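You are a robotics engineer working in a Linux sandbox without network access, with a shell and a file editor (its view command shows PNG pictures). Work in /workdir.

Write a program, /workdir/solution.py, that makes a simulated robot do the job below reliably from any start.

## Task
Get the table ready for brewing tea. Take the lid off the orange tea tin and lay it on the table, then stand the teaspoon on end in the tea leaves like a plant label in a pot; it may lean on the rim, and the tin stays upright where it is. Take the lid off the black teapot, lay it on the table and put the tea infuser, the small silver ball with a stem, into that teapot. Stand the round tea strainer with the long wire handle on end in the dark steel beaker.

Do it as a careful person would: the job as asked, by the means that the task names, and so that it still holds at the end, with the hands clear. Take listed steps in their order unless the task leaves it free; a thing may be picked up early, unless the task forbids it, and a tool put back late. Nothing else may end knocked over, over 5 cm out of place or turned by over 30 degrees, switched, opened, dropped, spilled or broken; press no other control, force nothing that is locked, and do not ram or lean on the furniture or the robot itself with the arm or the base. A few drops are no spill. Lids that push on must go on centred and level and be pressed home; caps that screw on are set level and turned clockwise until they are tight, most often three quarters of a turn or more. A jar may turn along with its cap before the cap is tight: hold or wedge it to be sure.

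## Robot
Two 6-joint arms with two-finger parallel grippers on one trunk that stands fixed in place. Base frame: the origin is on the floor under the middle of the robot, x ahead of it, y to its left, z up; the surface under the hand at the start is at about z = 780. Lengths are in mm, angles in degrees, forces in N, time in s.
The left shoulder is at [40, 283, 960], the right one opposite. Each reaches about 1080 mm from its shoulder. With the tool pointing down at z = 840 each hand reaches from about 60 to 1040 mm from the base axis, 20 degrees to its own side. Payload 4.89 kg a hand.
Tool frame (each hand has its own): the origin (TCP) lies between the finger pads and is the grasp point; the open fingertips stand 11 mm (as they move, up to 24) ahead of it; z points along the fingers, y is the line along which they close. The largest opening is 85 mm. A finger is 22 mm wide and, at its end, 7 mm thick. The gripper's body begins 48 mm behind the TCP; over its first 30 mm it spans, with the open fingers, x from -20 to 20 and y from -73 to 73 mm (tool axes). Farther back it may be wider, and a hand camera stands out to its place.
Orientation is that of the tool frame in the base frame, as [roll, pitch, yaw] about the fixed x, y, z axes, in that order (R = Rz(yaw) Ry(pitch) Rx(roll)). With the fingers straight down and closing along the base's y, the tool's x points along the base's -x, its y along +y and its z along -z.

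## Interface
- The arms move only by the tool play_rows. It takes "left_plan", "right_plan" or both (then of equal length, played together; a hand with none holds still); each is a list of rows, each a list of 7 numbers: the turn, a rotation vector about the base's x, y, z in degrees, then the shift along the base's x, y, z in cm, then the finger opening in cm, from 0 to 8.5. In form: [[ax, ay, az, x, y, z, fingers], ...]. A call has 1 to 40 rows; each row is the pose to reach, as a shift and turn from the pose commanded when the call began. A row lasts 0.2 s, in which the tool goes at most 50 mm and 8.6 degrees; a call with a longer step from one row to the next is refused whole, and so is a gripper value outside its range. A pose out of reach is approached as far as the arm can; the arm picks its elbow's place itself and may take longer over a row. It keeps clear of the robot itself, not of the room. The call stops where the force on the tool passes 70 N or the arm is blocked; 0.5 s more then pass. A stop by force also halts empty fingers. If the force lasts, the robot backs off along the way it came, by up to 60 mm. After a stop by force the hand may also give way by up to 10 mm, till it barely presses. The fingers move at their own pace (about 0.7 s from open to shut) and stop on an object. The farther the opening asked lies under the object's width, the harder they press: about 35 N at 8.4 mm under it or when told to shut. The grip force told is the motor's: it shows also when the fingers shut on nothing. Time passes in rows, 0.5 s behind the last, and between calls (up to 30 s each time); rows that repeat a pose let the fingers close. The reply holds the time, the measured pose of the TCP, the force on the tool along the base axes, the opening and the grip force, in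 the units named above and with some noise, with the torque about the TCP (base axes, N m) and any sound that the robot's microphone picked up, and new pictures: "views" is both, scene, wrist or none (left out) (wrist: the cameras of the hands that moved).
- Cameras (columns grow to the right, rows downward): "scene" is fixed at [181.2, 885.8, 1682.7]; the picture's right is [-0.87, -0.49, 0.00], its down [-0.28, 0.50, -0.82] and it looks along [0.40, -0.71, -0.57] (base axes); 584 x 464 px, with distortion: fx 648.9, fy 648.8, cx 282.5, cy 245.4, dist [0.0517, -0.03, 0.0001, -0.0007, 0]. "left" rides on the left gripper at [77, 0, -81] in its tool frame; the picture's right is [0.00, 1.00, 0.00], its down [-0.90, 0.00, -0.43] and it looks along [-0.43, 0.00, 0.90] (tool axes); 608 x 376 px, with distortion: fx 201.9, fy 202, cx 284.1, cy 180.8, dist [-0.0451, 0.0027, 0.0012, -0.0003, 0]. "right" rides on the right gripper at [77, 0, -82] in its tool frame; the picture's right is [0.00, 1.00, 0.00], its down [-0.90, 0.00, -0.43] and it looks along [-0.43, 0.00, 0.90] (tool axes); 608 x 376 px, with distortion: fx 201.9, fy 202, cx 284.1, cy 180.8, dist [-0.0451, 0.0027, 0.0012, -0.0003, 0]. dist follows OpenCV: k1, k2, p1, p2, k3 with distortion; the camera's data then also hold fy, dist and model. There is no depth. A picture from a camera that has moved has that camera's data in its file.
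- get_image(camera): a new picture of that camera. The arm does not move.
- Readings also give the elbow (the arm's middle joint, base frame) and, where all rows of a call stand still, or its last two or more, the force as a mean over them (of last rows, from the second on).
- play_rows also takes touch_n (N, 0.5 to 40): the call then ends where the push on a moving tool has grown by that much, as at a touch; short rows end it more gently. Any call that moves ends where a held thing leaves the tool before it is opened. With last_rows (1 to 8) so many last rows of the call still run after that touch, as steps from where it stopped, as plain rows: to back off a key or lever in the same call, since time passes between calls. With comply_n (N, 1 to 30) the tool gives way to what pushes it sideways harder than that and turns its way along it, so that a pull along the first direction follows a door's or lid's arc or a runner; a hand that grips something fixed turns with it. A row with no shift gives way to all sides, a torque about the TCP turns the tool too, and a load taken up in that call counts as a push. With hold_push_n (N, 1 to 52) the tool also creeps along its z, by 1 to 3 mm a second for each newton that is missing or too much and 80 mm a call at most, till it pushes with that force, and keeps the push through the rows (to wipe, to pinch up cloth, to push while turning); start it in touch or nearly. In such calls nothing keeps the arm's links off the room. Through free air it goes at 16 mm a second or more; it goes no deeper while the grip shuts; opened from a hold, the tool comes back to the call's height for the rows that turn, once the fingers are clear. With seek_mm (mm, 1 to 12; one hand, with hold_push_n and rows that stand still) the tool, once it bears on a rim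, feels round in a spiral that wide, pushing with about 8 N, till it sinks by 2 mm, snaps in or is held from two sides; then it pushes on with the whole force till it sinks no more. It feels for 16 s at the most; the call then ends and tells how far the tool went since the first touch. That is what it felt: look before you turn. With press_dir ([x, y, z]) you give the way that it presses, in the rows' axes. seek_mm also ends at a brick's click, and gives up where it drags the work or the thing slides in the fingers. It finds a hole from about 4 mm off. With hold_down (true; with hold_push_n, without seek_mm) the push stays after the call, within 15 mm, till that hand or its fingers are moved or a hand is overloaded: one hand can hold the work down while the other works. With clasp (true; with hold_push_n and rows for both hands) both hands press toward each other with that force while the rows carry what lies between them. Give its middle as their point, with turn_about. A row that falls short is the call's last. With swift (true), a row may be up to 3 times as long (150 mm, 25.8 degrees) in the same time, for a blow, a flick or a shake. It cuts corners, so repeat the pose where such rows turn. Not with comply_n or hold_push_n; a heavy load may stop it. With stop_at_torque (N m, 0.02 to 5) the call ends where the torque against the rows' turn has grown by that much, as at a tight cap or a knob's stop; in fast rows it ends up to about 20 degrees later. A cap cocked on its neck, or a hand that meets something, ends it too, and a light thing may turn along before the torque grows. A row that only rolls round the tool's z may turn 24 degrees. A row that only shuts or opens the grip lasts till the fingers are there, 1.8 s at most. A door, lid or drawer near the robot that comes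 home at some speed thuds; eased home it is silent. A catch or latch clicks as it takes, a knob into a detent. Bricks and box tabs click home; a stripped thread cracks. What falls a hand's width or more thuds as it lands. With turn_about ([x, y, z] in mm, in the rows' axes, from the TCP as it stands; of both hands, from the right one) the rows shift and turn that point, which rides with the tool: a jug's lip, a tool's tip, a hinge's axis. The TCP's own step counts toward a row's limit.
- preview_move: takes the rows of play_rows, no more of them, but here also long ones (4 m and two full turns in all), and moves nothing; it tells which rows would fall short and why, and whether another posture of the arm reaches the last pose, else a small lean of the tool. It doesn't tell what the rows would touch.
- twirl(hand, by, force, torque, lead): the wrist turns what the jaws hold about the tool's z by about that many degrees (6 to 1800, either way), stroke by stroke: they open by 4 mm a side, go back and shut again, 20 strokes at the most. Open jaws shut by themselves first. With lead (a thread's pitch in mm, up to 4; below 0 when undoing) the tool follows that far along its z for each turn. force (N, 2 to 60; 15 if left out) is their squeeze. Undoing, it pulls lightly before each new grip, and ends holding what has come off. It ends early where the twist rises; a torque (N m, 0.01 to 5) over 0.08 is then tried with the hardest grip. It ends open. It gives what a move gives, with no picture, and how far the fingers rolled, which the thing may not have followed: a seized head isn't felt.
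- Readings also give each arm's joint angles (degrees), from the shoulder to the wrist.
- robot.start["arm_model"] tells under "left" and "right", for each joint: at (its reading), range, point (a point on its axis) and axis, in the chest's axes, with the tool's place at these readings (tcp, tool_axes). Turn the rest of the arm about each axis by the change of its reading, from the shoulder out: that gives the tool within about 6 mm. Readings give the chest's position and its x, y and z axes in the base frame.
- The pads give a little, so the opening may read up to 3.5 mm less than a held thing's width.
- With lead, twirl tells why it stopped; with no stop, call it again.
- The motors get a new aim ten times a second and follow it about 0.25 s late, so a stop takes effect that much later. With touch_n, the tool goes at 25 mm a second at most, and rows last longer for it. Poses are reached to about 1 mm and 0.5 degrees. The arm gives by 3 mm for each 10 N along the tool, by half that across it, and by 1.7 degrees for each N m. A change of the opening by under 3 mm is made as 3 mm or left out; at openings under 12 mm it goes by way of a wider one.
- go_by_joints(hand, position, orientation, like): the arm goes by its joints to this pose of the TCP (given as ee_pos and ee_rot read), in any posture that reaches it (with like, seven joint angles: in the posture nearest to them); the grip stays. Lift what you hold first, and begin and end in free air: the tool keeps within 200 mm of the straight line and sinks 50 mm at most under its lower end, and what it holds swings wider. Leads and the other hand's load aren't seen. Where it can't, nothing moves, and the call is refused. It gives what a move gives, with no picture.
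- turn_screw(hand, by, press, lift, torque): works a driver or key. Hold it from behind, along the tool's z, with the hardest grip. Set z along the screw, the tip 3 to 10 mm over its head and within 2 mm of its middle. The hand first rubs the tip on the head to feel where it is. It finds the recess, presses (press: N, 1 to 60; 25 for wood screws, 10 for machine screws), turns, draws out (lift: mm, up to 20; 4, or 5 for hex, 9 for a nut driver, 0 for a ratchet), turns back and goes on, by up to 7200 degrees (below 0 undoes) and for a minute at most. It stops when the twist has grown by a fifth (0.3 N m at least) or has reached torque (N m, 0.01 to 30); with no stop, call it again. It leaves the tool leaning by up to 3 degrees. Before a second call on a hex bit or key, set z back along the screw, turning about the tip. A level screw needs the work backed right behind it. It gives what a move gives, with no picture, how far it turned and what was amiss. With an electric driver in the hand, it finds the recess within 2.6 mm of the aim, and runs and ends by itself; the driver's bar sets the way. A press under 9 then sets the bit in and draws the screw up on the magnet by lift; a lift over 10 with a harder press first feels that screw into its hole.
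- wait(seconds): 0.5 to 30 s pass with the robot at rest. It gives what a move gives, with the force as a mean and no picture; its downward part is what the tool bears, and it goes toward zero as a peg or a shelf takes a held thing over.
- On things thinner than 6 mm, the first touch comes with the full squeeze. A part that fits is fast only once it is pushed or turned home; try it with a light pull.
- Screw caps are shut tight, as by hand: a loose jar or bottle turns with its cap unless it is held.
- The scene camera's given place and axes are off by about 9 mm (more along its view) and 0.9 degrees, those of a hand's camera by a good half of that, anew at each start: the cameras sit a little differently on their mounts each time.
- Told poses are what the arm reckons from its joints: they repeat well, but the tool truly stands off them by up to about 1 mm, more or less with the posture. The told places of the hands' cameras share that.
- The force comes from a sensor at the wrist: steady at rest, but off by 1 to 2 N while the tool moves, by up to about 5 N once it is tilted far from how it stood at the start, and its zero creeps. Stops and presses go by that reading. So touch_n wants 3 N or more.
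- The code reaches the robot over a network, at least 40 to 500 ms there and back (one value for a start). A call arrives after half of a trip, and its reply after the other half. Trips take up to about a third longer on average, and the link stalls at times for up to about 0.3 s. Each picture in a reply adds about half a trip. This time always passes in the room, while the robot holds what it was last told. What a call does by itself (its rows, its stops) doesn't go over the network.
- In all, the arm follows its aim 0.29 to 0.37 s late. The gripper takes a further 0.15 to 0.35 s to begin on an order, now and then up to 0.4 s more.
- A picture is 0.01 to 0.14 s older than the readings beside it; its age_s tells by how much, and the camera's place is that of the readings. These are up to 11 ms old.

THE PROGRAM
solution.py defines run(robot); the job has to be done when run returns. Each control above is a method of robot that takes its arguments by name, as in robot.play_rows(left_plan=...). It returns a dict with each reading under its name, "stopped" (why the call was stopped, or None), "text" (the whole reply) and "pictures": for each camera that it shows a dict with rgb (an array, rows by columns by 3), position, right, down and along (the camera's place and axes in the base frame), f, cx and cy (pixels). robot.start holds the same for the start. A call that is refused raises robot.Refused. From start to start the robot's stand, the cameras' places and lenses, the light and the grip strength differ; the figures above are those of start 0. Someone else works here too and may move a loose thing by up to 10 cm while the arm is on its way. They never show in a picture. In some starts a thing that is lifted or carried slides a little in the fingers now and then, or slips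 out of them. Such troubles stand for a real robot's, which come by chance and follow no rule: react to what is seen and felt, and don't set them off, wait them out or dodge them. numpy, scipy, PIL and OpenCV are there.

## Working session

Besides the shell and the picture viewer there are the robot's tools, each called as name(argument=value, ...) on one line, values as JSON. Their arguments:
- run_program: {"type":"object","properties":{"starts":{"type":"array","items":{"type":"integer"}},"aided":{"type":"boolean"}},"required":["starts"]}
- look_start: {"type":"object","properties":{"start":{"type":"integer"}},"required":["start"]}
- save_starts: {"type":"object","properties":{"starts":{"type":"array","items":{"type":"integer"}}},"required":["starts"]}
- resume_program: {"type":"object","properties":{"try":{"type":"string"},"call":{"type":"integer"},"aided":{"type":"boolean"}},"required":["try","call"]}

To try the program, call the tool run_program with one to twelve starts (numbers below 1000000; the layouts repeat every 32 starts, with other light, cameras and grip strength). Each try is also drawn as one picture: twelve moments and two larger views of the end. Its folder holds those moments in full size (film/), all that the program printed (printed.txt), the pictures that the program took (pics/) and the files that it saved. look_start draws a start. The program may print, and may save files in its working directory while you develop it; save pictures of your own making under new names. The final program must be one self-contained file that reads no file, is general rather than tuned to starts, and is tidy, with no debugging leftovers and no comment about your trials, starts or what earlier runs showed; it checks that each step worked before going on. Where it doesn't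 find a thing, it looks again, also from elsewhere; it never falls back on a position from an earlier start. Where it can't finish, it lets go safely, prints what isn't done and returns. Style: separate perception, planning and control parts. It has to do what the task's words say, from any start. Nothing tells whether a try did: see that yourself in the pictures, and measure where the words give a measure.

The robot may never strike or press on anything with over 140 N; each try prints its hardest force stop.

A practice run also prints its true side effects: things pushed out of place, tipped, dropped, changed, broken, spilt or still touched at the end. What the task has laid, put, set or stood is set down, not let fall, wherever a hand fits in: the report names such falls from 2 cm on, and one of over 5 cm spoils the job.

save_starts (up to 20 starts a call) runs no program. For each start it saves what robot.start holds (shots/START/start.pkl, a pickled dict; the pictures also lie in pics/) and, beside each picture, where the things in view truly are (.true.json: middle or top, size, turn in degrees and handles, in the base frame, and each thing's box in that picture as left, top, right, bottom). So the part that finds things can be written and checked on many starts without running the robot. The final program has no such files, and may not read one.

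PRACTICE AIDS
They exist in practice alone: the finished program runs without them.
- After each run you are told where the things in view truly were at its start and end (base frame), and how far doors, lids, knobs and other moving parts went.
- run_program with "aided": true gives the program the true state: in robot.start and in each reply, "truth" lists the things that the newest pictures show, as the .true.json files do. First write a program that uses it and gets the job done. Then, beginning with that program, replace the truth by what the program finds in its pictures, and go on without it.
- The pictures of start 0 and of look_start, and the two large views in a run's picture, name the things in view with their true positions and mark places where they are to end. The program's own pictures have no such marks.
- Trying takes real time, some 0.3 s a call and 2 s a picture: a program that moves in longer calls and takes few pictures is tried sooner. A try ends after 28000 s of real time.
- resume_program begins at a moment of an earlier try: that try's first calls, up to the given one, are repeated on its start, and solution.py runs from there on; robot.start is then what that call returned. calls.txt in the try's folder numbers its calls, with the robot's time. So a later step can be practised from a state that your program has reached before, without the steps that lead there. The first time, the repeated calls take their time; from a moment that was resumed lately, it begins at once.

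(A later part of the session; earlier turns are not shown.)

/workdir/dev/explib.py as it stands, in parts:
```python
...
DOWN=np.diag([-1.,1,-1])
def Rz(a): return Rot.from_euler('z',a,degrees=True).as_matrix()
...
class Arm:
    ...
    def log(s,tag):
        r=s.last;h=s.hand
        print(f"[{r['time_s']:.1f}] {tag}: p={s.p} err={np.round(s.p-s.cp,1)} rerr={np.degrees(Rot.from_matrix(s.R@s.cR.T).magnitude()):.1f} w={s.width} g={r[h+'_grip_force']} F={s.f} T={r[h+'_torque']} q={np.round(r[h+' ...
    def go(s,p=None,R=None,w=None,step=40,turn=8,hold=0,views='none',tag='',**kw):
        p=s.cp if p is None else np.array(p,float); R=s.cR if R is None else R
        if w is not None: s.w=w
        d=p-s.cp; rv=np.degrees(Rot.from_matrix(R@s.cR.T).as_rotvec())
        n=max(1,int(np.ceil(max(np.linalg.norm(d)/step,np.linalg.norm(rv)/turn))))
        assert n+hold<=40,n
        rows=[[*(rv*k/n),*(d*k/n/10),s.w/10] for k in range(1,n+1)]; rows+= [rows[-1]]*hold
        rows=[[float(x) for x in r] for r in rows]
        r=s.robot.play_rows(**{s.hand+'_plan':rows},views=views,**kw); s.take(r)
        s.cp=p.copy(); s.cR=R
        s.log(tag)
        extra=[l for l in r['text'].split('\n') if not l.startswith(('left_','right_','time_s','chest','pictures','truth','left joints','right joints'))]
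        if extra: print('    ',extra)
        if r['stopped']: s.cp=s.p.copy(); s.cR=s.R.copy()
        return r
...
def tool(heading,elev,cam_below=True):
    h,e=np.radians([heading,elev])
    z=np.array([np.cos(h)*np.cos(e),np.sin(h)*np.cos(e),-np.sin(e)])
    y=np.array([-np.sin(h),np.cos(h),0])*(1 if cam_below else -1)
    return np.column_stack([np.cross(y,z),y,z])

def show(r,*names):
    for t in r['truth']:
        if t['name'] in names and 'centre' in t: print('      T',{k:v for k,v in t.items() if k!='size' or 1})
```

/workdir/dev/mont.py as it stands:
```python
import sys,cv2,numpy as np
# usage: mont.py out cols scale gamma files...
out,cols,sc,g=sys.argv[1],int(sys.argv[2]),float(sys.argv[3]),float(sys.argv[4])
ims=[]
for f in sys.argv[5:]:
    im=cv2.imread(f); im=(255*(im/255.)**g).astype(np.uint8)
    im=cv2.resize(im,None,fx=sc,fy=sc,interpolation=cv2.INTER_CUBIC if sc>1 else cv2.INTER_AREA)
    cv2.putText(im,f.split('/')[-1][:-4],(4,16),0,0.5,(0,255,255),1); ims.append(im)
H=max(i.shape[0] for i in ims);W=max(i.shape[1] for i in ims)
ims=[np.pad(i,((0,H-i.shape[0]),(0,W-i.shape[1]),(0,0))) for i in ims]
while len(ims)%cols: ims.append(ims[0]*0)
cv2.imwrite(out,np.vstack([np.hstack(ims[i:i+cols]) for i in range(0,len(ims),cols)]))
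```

```bash
cd /workdir/runs/007_start0; head -16 printed.txt | cut -c1-200; ls pics/*.png | tr '\n' ' '; cd /workdir/dev; P=../runs/007_start0/pics; python3 mont.py z.png 2 1 0.7 $(ls $P/*_left.png | sed -n '2,5p')
```

```text
[64.1] : p=[760.4 180.1 999.3] err=[ 0.4  0.1 -0.7] rerr=0.3 w=85.2 g=0.0 F=[ 0.2  0.2 -0.3] T=[-0.04, 0.04, -0.01] q=[  8  35   0  65 100  90   8] stop=None
corner [  0.    2.5 -26.3]
[67.5] : p=[710.4 142.3 999.5] err=[ 0.4  0.3 -0.5] rerr=0.3 w=85.2 g=0.0 F=[ 0.2  0.2 -0.5] T=[-0.03, 0.04, 0.01] q=[ 12  30   0  73 102  90 -78] stop=None
[69.3] pre: p=[710.2 139.3 856. ] err=[ 0.2 -0.2 -0.3] rerr=0.3 w=24.4 g=0.1 F=[-0.6  1.  -0.1] T=[-0.11, -0.02, 0.02] q=[ 22  45   0  71 104 118 -65] stop=None
[74.0] touch: p=[710.3 139.6 805.7] err=[0.3 0.1 2.4] rerr=0.3 w=24.4 g=0.0 F=[-1.1  1.7  0.7] T=[-0.19, -0.08, 0.01] q=[ 22  49   0  72 109 118 -65] stop=stopped in row 18 (left hand): the force on t
     ["stopped in row 18 (left hand): the force on the tool changed by as much as was asked; the commanded pose now lies on the row's line, as far along as the tool got"]
[75.0] back: p=[710.3 139.5 807.7] err=[ 0.  -0.1  0. ] rerr=0.1 w=24.8 g=0.1 F=[-0.9  1.3 -0.1] T=[-0.14, -0.07, 0.0] q=[ 22  49   0  72 109 118 -65] stop=None
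[77.0] close: p=[710.3 139.5 807.8] err=[ 0.  -0.1  0.1] rerr=0.1 w=0.0 g=28.5 F=[-0.8  1.2  0. ] T=[-0.14, -0.04, 0.01] q=[ 22  49   0  72 109 118 -65] stop=None
[79.1] lift: p=[710.1 139.7 867.9] err=[-0.2  0.1  0.2] rerr=0.1 w=0.0 g=28.5 F=[-0.7  1.3 -0.6] T=[-0.11, -0.03, 0.0] q=[ 22  45   0  70 103 118 -65] stop=None
      T {'name': 'teaspoon', 'centre': [654.0, 143.0, 787.0], 'size': [140.0, 29.0, 14.0], 'yaw': 95.0, 'tilt': 0, 'foot_top_z': [780.0, 794.0], 'handles': [[656.0, 124.0, 787.0]]}
[81.3] lift: p=[ 710.   139.4 1027.4] err=[-0.3 -0.2 -0.3] rerr=0.1 w=0.0 g=28.5 F=[-0.5  1.1 -0.7] T=[-0.08, 0.01, 0.02] q=[ 22  38   0  57  83 117 -65] stop=None
[84.5] turned: p=[ 739.5  200.4 1060.2] err=[-0.5  0.4  0.2] rerr=0.2 w=0.0 g=28.0 F=[ 0.9 -0.9  1.5] T=[0.08, -0.09, -0.17] q=[ -10   28    0   81   91   32 -110] stop=None
      T {'name': 'teaspoon', 'centre': [654.0, 143.0, 787.0], 'size': [140.0, 29.0, 14.0], 'yaw': 95.0, 'tilt': 0, 'foot_top_z': [780.0, 794.0], 'handles': [[656.0, 124.0, 787.0]]}
inhand [207.4 -86.3 186.5]
[86.8] over: p=[ 899.5  251.4 1040.1] err=[-0.6 -0.5  0.1] rerr=0.3 w=0.0 g=28.2 F=[ 1.3 -1.3  2. ] T=[0.05, 0.11, -0.07] q=[-10  39   0  81 165  45 -35] stop=None
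      T {'name': 'teaspoon', 'centre': [654.0, 143.0, 787.0], 'size': [140.0, 29.0, 14.0], 'yaw': 95.0, 'tilt': 0, 'foot_top_z': [780.0, 794.0], 'handles': [[656.0, 124.0, 787.0]]}
pics/038_left.png pics/038_scene.png pics/039_left.png pics/039_scene.png pics/041_left.png pics/044_left.png pics/046_left.png pics/047_left.png pics/050_left.png pics/050_scene.png pics/051_left.png pics/051_scene.png pics/052_left.png pics/066_left.png pics/066_scene.png pics/067_left.png pics/067_scene.png pics/068_left.png pics/068_scene.png pics/070_left.png pics/070_scene.png 
```

View /workdir/dev/z.png

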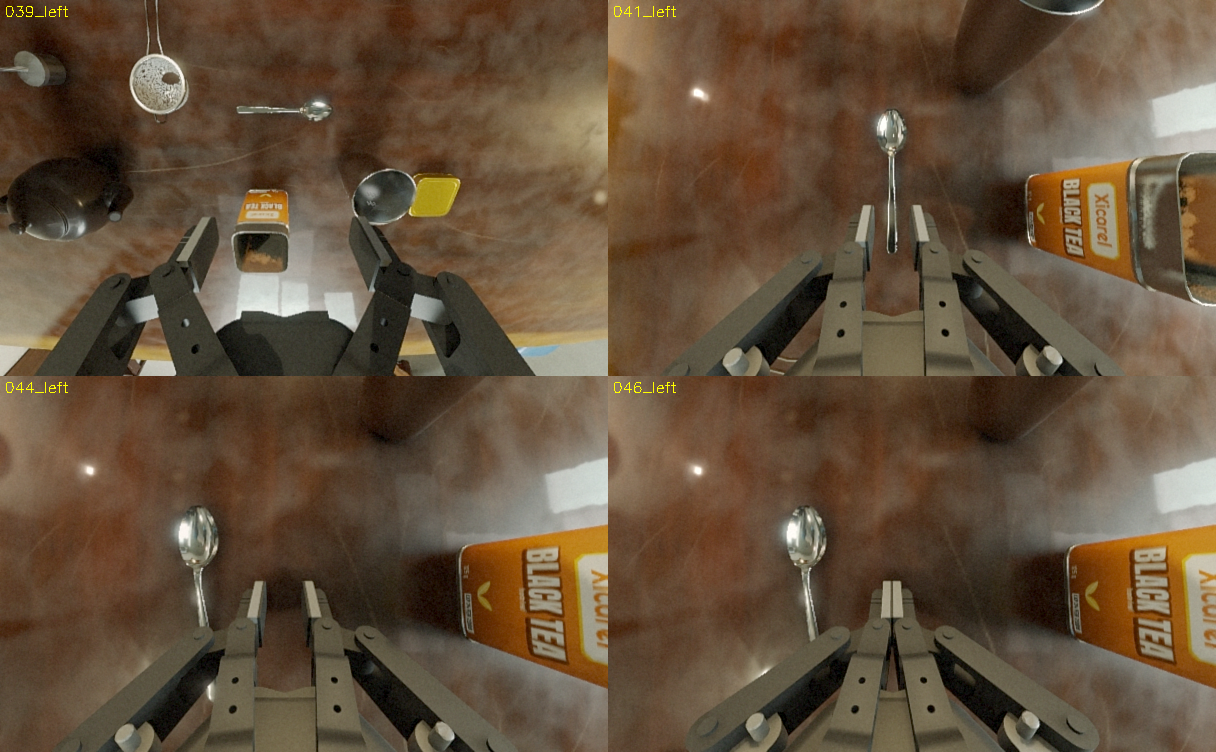

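```bash
cd /workdir/dev; cat >> explib.py <<'E'
def thing(r,n):
    c=[t for t in r['truth'] if t['name']==n and 'centre' in t]
    return c[0] if c else None
E
cat > e5.py <<'E'
def run(robot):
    L=Arm(robot,'left'); Rr=Arm(robot,'right')
    L.go([760,180,1000],DOWN,views='both')
    tin=np.array(thing(L.last,'tea tin')['centre'])
    for k in range(2):
        t=thing(L.last,'teaspoon'); sp=np.array(t['centre']); yaw=t['yaw']; ax=Rz(yaw)[:,0]
        G=tool(yaw,65,False)
        g=np.array([sp[0],sp[1],780.])-38*ax; corner=24*G[:,2]+11*-G[:,0]
        if k==0: L.go([g[0],g[1],1000],tool(yaw-180,90))
        L.go(g-corner+[0,0,50],G,w=25,views='wrist',tag='pre')
        L.go(g-corner+[0,0,-3],step=3,touch_n=3,tag='touch',views='wrist')
        if np.linalg.norm(np.array(thing(L.last,'teaspoon')['centre'])-sp)<2: break
        L.go(L.cp+[0,0,50])
    L.go(L.cp+[0,0,1.2],tag='back')
    L.go(w=0,hold=2,views='wrist',tag='close')
    L.go(L.cp+[0,0,60],step=10,views='wrist',tag='lift'); show(L.last,'teaspoon')
    L.go(L.cp+[0,0,160],step=30,tag='lift')
    E=tool(-90,30,True)
    L.go([740,200,1060],E,views='both',tag='turned'); show(L.last,'teaspoon')
    E=tool(0,30,True)
    c=np.array(thing(L.last,'teaspoon')['centre']); inhand=L.R.T@(c-L.p); print('inhand',inhand)
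    off=E@inhand
    L.go([tin[0]-off[0],tin[1]-off[1],1040],E,views='both',tag='over'); show(L.last,'teaspoon')
    L.go(L.cp+[0,0,-50],step=10,views='wrist',tag='in'); show(L.last,'teaspoon')
    for k in range(10):
        r=L.go(L.cp+[0,0,-10],step=4,touch_n=4,hold=2,tag='in')
        if r['stopped']: break
    L.go(hold=2,views='both'); show(L.last,'teaspoon','tea tin')
    L.go(w=25,hold=3,views='both',tag='open'); show(L.last,'teaspoon','tea tin')
    L.go(L.cp-60*E[:,2],step=10,views='both',tag='back'); show(L.last,'teaspoon','tea tin')
    L.go(L.cp+[0,0,60],w=85)
    L.go([860,150,1000],DOWN,views='both',tag='look'); show(L.last,'teaspoon','tea tin')
    L.go([650,50,1000],DOWN,views='wrist')
    for k in range(2):
        t=thing(L.last,'tea strainer'); st=np.array(t['centre']); yaw=t['yaw']; ax=Rz(yaw)[:,0]
        G=tool(yaw+180,65,False)
        ring=np.array([st[0],st[1],817.])+51*ax
        L.go(ring+[0,0,60],G,views='wrist',tag='pre')
        L.go(ring,step=4,touch_n=4,views='wrist',tag='down')
        if np.linalg.norm(np.array(thing(L.last,'tea strainer')['centre'])-st)<2: break
        L.go(L.cp+[0,0,60])
    L.go(w=0,hold=2,views='wrist',tag='close'); show(L.last,'tea strainer')
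    L.go(L.cp+[0,0,60],step=10,views='wrist',tag='lift'); show(L.last,'tea strainer')
    foot=np.array([st[0],st[1],782.])-91*ax; fh=G.T@(foot-ring); print('foot in hand',fh)
    L.go(L.cp+[0,0,160],step=30)
    E=tool(0,39,True); print('foot off',E@fh)
    L.go([640,200,1080],E,views='both',tag='turned'); show(L.last,'tea strainer')
    off=E@fh; bk=np.array([800,300,0.])
    L.go(bk+[0,0,910]-off,views='both',tag='over'); show(L.last,'tea strainer')
    L.go(bk+[0,0,830]-off,step=10,touch_n=4,views='wrist',tag='in')
    L.go(bk+[0,0,775]-off,step=3,touch_n=3,views='both',tag='in'); show(L.last,'tea strainer','steel beaker')
    f=L.cp+E@fh; E2=tool(0,39+14,True)
    L.go(f-E2@fh+[0,0,1],E2,turn=2,touch_n=3,views='both',tag='lean'); show(L.last,'tea strainer','steel beaker')
    L.go(w=85,hold=3,views='both',tag='open'); show(L.last,'tea strainer','steel beaker')
    L.go(L.cp-60*E2[:,2],step=10,views='both',tag='back'); show(L.last,'tea strainer','steel beaker')
    robot.wait(seconds=5)
    L.go([600,300,1100],DOWN,views='both'); show(L.last,'tea strainer','steel beaker','teaspoon')
E
sed -i "s/stop={r\['stopped'\]}/stop={str(r['stopped'])[:100]}/; s/if extra: print/if extra and not r['stopped']: print/" explib.py
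cat explib.py e5.py > ../solution.py
```

```text
(no output)
```

resume_program(try="006_start0", call=28, aided=true)

```text
start 0: the program ran to its end; ended at 170 s after 44 calls; force stops 0; side effects: none; picture: runs/008_start0/film.png
truly, at the start (base frame, mm): tea strainer middle [630.0, 20.0, 804.0], turned 0.0 degrees; beaker top [800.0, 300.0, 784.0], turned -90.0 degrees; tea tin middle [880.0, 150.0, 836.0], turned -90.0 degrees; teaspoon middle [710.0, 180.0, 787.0], turned 90.0 degrees; teapot lid middle [830.0, -150.0, 896.0], turned -90.0 degrees; slab table guest end top [920.0, 0.0, 780.0], turned -90.0 degrees; tea infuser middle [650.0, -150.0, 835.0], turned -90.0 degrees
truly, at the end (base frame, mm): tea strainer middle [826.0, 300.0, 876.0], turned 1.0 degrees; beaker top [800.0, 300.0, 784.0], turned -90.0 degrees; tea tin middle [879.0, 151.0, 836.0], turned -89.0 degrees; teaspoon middle [891.0, 137.0, 854.0], turned 140.0 degrees; tea tin top [879.0, 151.0, 784.0], turned -89.0 degrees; teapot lid middle [830.0, -150.0, 896.0], turned -90.0 degrees; slab table guest end top [920.0, 0.0, 780.0], turned -90.0 degrees; tea infuser middle [650.0, -150.0, 835.0], turned -90.0 degrees; steel beaker middle [800.0, 300.0, 833.0], turned -90.0 degrees; dark teapot middle [830.0, -147.0, 833.0], turned -90.0 degrees; lid middle [850.0, 440.0, 789.0], turned -90.0 degrees
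      T {'name': 'tea strainer', 'centre': [802.0, 300.0, 879.0], 'size': [184.0, 65.0, 47.0], 'yaw': 1.0, 'tilt': 76, 'foot_top_z': [783.0, 974.0], 'handles': [[801.0, 300.0, 837.0]]}
      T {'name': 'steel beaker', 'centre': [800.0, 300.0, 833.0], 'size': [77.0, 75.0, 105.0], 'yaw': -90.0, 'tilt': 0, 'foot_top_z': [780.0, 885.0]}
[157.5] lean: p=[835.4 300.5 928.3] err=[-0.8  0.6  0.3] rerr=0.2 w=64.4 g=35.0 F=[ 0.9 -0.9  0.5] T=[-0.03, 0.11, 0.04] q=[ -1  35   0  94 166  89  -1] stop=None
      T {'name': 'tea strainer', 'centre': [824.0, 301.0, 877.0], 'size': [184.0, 65.0, 47.0], 'yaw': 0.0, 'tilt': 62, 'foot_top_z': [784.0, 969.0], 'handles': [[813.0, 301.0, 837.0]]}
      T {'name': 'steel beaker', 'centre': [800.0, 300.0, 833.0], 'size': [77.0, 75.0, 105.0], 'yaw': -90.0, 'tilt': 0, 'foot_top_z': [780.0, 885.0]}
[159.8] open: p=[835.9 299.7 928.3] err=[-0.3 -0.2  0.3] rerr=0.2 w=84.8 g=0.0 F=[ 1.1 -0.6  0.5] T=[-0.05, 0.11, 0.02] q=[ -1  35   0  94 166  89  -1] stop=None
      T {'name': 'tea strainer', 'centre': [826.0, 300.0, 876.0], 'size': [184.0, 65.0, 47.0], 'yaw': 1.0, 'tilt': 42, 'foot_top_z': [796.0, 955.0], 'handles': [[803.0, 300.0, 842.0]]}
      T {'name': 'steel beaker', 'centre': [800.0, 300.0, 833.0], 'size': [77.0, 75.0, 105.0], 'yaw': -90.0, 'tilt': 0, 'foot_top_z': [780.0, 885.0]}
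[162.2] back: p=[800.3 300.6 975.2] err=[ 0.2  0.7 -0.7] rerr=0.3 w=84.8 g=0.0 F=[ 1.5 -0.9  0.5] T=[-0.01, 0.15, 0.03] q=[ -1  27   0  99 163  89  -1] stop=None
      T {'name': 'tea strainer', 'centre': [826.0, 300.0, 876.0], 'size': [184.0, 65.0, 47.0], 'yaw': 1.0, 'tilt': 42, 'foot_top_z': [796.0, 955.0], 'handles': [[803.0, 300.0, 842.0]]}
      T {'name': 'steel beaker', 'centre': [800.0, 300.0, 833.0], 'size': [77.0, 75.0, 105.0], 'yaw': -90.0, 'tilt': 0, 'foot_top_z': [780.0, 885.0]}
[170.1] : p=[ 599.2  300.4 1099.9] err=[-0.8  0.4 -0.1] rerr=0.3 w=84.8 g=0.0 F=[ 0.6  0.1 -0.3] T=[-0.03, 0.09, -0.01] q=[-2  6  0 90 96 90 -2] stop=None
      T {'name': 'tea strainer', 'centre': [826.0, 300.0, 876.0], 'size': [184.0, 65.0, 47.0], 'yaw': 1.0, 'tilt': 42, 'foot_top_z': [796.0, 955.0], 'handles': [[803.0, 300.0, 842.0]]}
      T {'name': 'teaspoon', 'centre': [891.0, 137.0, 854.0], 'size': [140.0, 29.0, 14.0], 'yaw': 140.0, 'tilt': 75, 'foot_top_z': [784.0, 925.0], 'handles': [[897.0, 132.0, 872.0]]}
      T {'name': 'steel beaker', 'centre': [800.0, 300.0, 833.0], 'size': [77.0, 75.0, 105.0], 'yaw': -90.0, 'tilt': 0, 'foot_top_z': [780.0, 885.0]}
```

```bash
cd /workdir/runs/008_start0; sed -e "s/'size': [^]]*\], //; s/ err=[^]]*\]//; s/ T=[^]]*\]//; s/rerr=[0-9.]* //" printed.txt | cut -c1-170 | head -56; ls pics/*.png | tr '\n' ' ' | sed 's/pics\///g; s/.png//g'
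```

```text
[64.0] : p=[760.6 179.9 999.2] w=85.2 g=0.0 F=[ 0.1  0.2 -0.3] q=[  8  35   0  65 100  90   8] stop=None
[67.5] : p=[709.9 142.4 999.6] w=85.2 g=0.0 F=[ 0.3  0.1 -0.5] q=[ 12  30   0  73 102  90 -78] stop=None
[69.2] pre: p=[710.  141.7 856.5] w=24.4 g=0.1 F=[-0.5  1.3  0.1] q=[ 20  44   0  73 107 113 -68] stop=None
[73.8] touch: p=[709.9 141.8 805.9] w=24.4 g=0.0 F=[-1.1  1.1  0.6] q=[ 20  47   0  75 113 113 -68] stop=stopped in row 18 (left hand): the force on the tool changed by a
[75.1] : p=[710.  141.6 855.3] w=24.8 g=0.1 F=[-0.5  1.  -0.7] q=[ 20  44   0  73 108 113 -68] stop=None
[76.4] pre: p=[657.5 105.2 856.1] w=24.8 g=0.1 F=[-0.2  1.2 -0.1] q=[ 24  41   0  77 105 112 -58] stop=None
[81.0] touch: p=[657.8 105.  805.7] w=24.8 g=0.0 F=[-1.   1.2  1.2] q=[ 24  45   0  79 110 112 -58] stop=stopped in row 18 (left hand): the force on the tool changed by a
[82.2] back: p=[657.7 105.  806.9] w=24.8 g=0.0 F=[-0.8  1.1  0. ] q=[ 24  45   0  78 110 112 -58] stop=None
[84.2] close: p=[657.7 105.  806.9] w=8.5 g=34.4 F=[-0.7  1.  -0.1] q=[ 24  45   0  78 110 112 -58] stop=None
[86.4] lift: p=[657.7 105.  867.1] w=8.5 g=34.9 F=[-0.5  1.  -1.1] q=[ 24  40   0  76 104 112 -58] stop=None
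      T {'name': 'teaspoon', 'centre': [654.0, 143.0, 847.0], 'yaw': 95.0, 'tilt': 0, 'foot_top_z': [840.0, 854.0], 'handles': [[656.0, 124.0, 847.0]]}
[88.5] lift: p=[ 657.7  104.9 1026.5] w=8.5 g=34.7 F=[-0.7  1.2 -0.6] q=[ 24  34   0  63  84 112 -58] stop=None
[91.6] turned: p=[ 739.5  199.8 1060. ] w=8.5 g=35.0 F=[ 0.9 -0.8  0.9] q=[ -10   28    0   81   91   32 -110] stop=None
      T {'name': 'teaspoon', 'centre': [739.0, 183.0, 1021.0], 'yaw': 88.0, 'tilt': 85, 'foot_top_z': [950.0, 1091.0], 'handles': [[739.0, 181.0, 1040.0]]}
inhand [25.4 -0.6 34. ]
[95.2] over: p=[ 862.5  150.8 1039.7] w=8.5 g=34.7 F=[1.8 0.  1.5] q=[ 13  38   0  86 184 101   6] stop=None
      T {'name': 'teaspoon', 'centre': [879.0, 151.0, 1000.0], 'yaw': 178.0, 'tilt': 85, 'foot_top_z': [930.0, 1070.0], 'handles': [[881.0, 151.0, 1020.0]]}
[97.2] in: p=[863.  151.2 990.3] w=8.5 g=35.0 F=[ 1.7 -0.6  1.8] q=[ 13  42   0  88 189 101   6] stop=None
      T {'name': 'teaspoon', 'centre': [880.0, 151.0, 951.0], 'yaw': 178.0, 'tilt': 85, 'foot_top_z': [880.0, 1021.0], 'handles': [[882.0, 151.0, 970.0]]}
[99.2] in: p=[862.9 151.  979.8] w=8.5 g=35.6 F=[ 1.7 -0.3  1.7] q=[ 13  43   0  88 190 101   6] stop=None
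[101.0] in: p=[863.  150.8 969.7] w=8.5 g=34.9 F=[ 1.7 -0.4  1.7] q=[ 13  44   0  88 191 101   6] stop=None
[102.9] in: p=[863.1 151.1 960.5] w=8.5 g=34.9 F=[ 1.5 -0.3  2.1] q=[ 13  45   0  88 192 101   6] stop=None
[104.7] in: p=[863.2 151.1 949.9] w=8.5 g=35.4 F=[ 1.8 -0.6  1.9] q=[ 13  46   0  88 193 101   6] stop=None
[106.6] in: p=[863.  150.8 939.9] w=8.5 g=35.0 F=[ 1.5 -0.7  1.7] q=[ 13  47   0  88 194 101   6] stop=None
[108.4] in: p=[863.  151.  930.2] w=8.5 g=34.3 F=[ 2.  -0.6  1.7] q=[ 13  48   0  88 195 101   6] stop=None
[110.3] in: p=[863.1 150.9 919.7] w=8.5 g=34.8 F=[ 1.6 -0.7  1.6] q=[ 13  49   0  88 196 101   6] stop=None
[112.2] in: p=[862.9 151.  910.6] w=8.5 g=34.4 F=[ 1.8 -0.5  2. ] q=[ 13  50   0  88 197 101   6] stop=None
[114.0] in: p=[862.8 150.8 900.1] w=8.5 g=34.9 F=[ 1.6 -0.7  2.4] q=[ 13  51   0  88 198 101   6] stop=None
[115.5] in: p=[862.6 150.8 895.7] w=8.5 g=34.6 F=[ 2.1 -0.4  3.1] q=[ 13  51   0  88 199 101   6] stop=stopped in row 4 (left hand): the force on the tool changed by as m
[117.0] : p=[862.5 150.8 895.8] w=8.5 g=35.1 F=[ 1.8 -0.3  2.7] q=[ 13  51   0  88 199 101   6] stop=None
      T {'name': 'tea tin', 'centre': [880.0, 150.0, 836.0], 'yaw': -90.0, 'tilt': 0, 'foot_top_z': [780.0, 893.0]}
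      T {'name': 'teaspoon', 'centre': [879.0, 151.0, 856.0], 'yaw': 176.0, 'tilt': 85, 'foot_top_z': [786.0, 926.0], 'handles': [[881.0, 151.0, 875.0]]}
[119.2] open: p=[862.5 150.7 895.9] w=25.2 g=0.1 F=[ 2.1 -0.8  2.5] q=[ 13  51   0  88 199 101   6] stop=None
      T {'name': 'tea tin', 'centre': [879.0, 150.0, 837.0], 'yaw': -90.0, 'tilt': 0, 'foot_top_z': [780.0, 893.0]}
      T {'name': 'teaspoon', 'centre': [886.0, 144.0, 859.0], 'yaw': 150.0, 'tilt': 80, 'foot_top_z': [788.0, 930.0], 'handles': [[890.0, 142.0, 878.0]]}
[121.5] back: p=[810.9 151.1 925.8] w=25.2 g=0.1 F=[ 1.7 -0.4  1.9] q=[ 14  44   0  98 201 102   7] stop=None
      T {'name': 'tea tin', 'centre': [879.0, 151.0, 836.0], 'yaw': -89.0, 'tilt': 0, 'foot_top_z': [780.0, 893.0]}
      T {'name': 'teaspoon', 'centre': [892.0, 141.0, 856.0], 'yaw': 152.0, 'tilt': 73, 'foot_top_z': [786.0, 927.0], 'handles': [[898.0, 138.0, 875.0]]}
[123.6] : p=[810.7 151.1 985.7] w=84.8 g=0.0 F=[ 2.1 -0.8  1.3] q=[ 14  38   0  97 194 102   7] stop=None
[126.2] look: p=[860.1 150.5 999.6] w=84.8 g=0.1 F=[-0.5  0.  -0.1] q=[10 54  0 32 86 90 10] stop=None
      T {'name': 'tea tin', 'centre': [879.0, 151.0, 836.0], 'yaw': -89.0, 'tilt': 0, 'foot_top_z': [780.0, 893.0]}
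      T {'name': 'teaspoon', 'centre': [893.0, 140.0, 856.0], 'yaw': 151.0, 'tilt': 73, 'foot_top_z': [786.0, 926.0], 'handles': [[899.0, 137.0, 874.0]]}
[128.5] : p=[650.4  50.8 999.8] w=84.8 g=0.1 F=[-0.2  0.2 -0.2] q=[ 21  28   0  75 104  90  21] stop=None
[130.2] pre: p=[680.9  20.  877.1] w=84.8 g=0.1 F=[-0.8  1.3  0. ] q=[20 53  0 49 78 82 18] stop=None
[134.2] down: p=[680.9  20.2 817. ] w=84.8 g=0.0 F=[-1.1  0.5 -0.1] q=[20 56  0 53 85 82 18] stop=None
[136.8] close: p=[681.1  20.3 817.3] w=64.4 g=34.8 F=[-1.3  0.6  2.4] q=[20 56  0 53 85 82 18] stop=None
      T {'name': 'tea strainer', 'centre': [630.0, 21.0, 804.0], 'yaw': 0.0, 'tilt': 1, 'foot_top_z': [779.0, 828.0], 'handles': [[590.0, 21.0, 794.0]]}
[139.0] lift: p=[681.2  20.4 876.8] w=64.4 g=35.4 F=[-1.4  0.8 -0.9] q=[20 53  0 49 78 82 18] stop=None
      T {'name': 'tea strainer', 'centre': [630.0, 21.0, 863.0], 'yaw': 0.0, 'tilt': 1, 'foot_top_z': [839.0, 887.0], 'handles': [[590.0, 21.0, 853.0]]}
foot in hand [113.9  -0.   91.7]
[141.2] : p=[ 680.7   20.3 1036.5] w=64.4 g=35.1 F=[-1.   1.2 -1. ] q=[20 53  0 26 55 82 18] stop=None
foot off [  -0.4   -0.  -146.2]
[144.3] turned: p=[ 640.   200.2 1079.7] w=64.4 g=35.0 F=[ 1.9 -1.   0.8] q=[ 12   6   0 119 176  99   8] stop=None
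      T {'name': 'tea strainer', 'centre': [641.0, 200.0, 1027.0], 'yaw': 1.0, 'tilt': 76, 'foot_top_z': [931.0, 1122.0], 'handles': [[641.0, 200.0, 985.0]]}
[146.3] over: p=[ 800.2  299.8 1055.9] w=64.4 g=35.2 F=[ 1.3 -0.8  0.9] q=[ -2  22   0 102 176  89  -1] stop=None
      T {'name': 'tea strainer', 'centre': [802.0, 300.0, 1003.0], 'yaw': 1.0, 'tilt': 76, 'foot_top_z': [908.0, 1098.0], 'handles': [[801.0, 300.0, 962.0]]}
039_left 039_scene 040_left 040_scene 042_left 044_left 047_left 048_left 051_left 052_left 055_left 055_scene 056_left 056_scene 057_left 071_left 071_scene 072_left 072_scene 073_left 073_scene 075_left 075_scene 076_left 077_left 078_left 080_left 081_left 083_left 083_scene 084_left 084_scene 085_left 086_left 086_scene 087_left 087_scene 088_left 088_scene 089_left 089_scene 091_left 091_scene 
```

View /workdir/runs/008_start0/film.png

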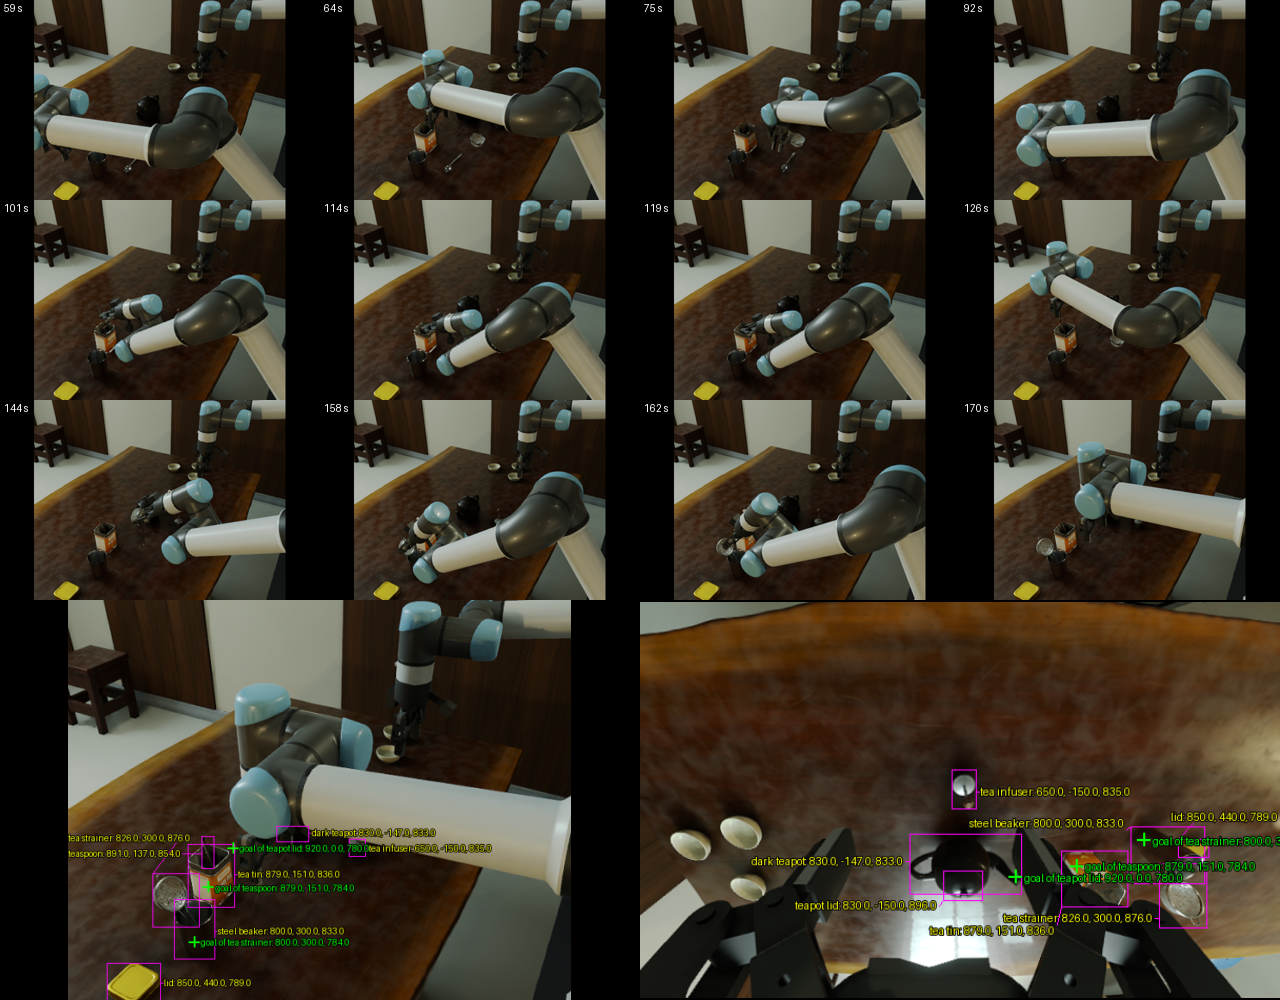

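```bash
cd /workdir/dev; P=../runs/008_start0/pics; python3 mont.py z.png 3 1 0.6 $P/{052,056,071,075,078,081,084,086,089}_left.png
```

```text
(no output)
```

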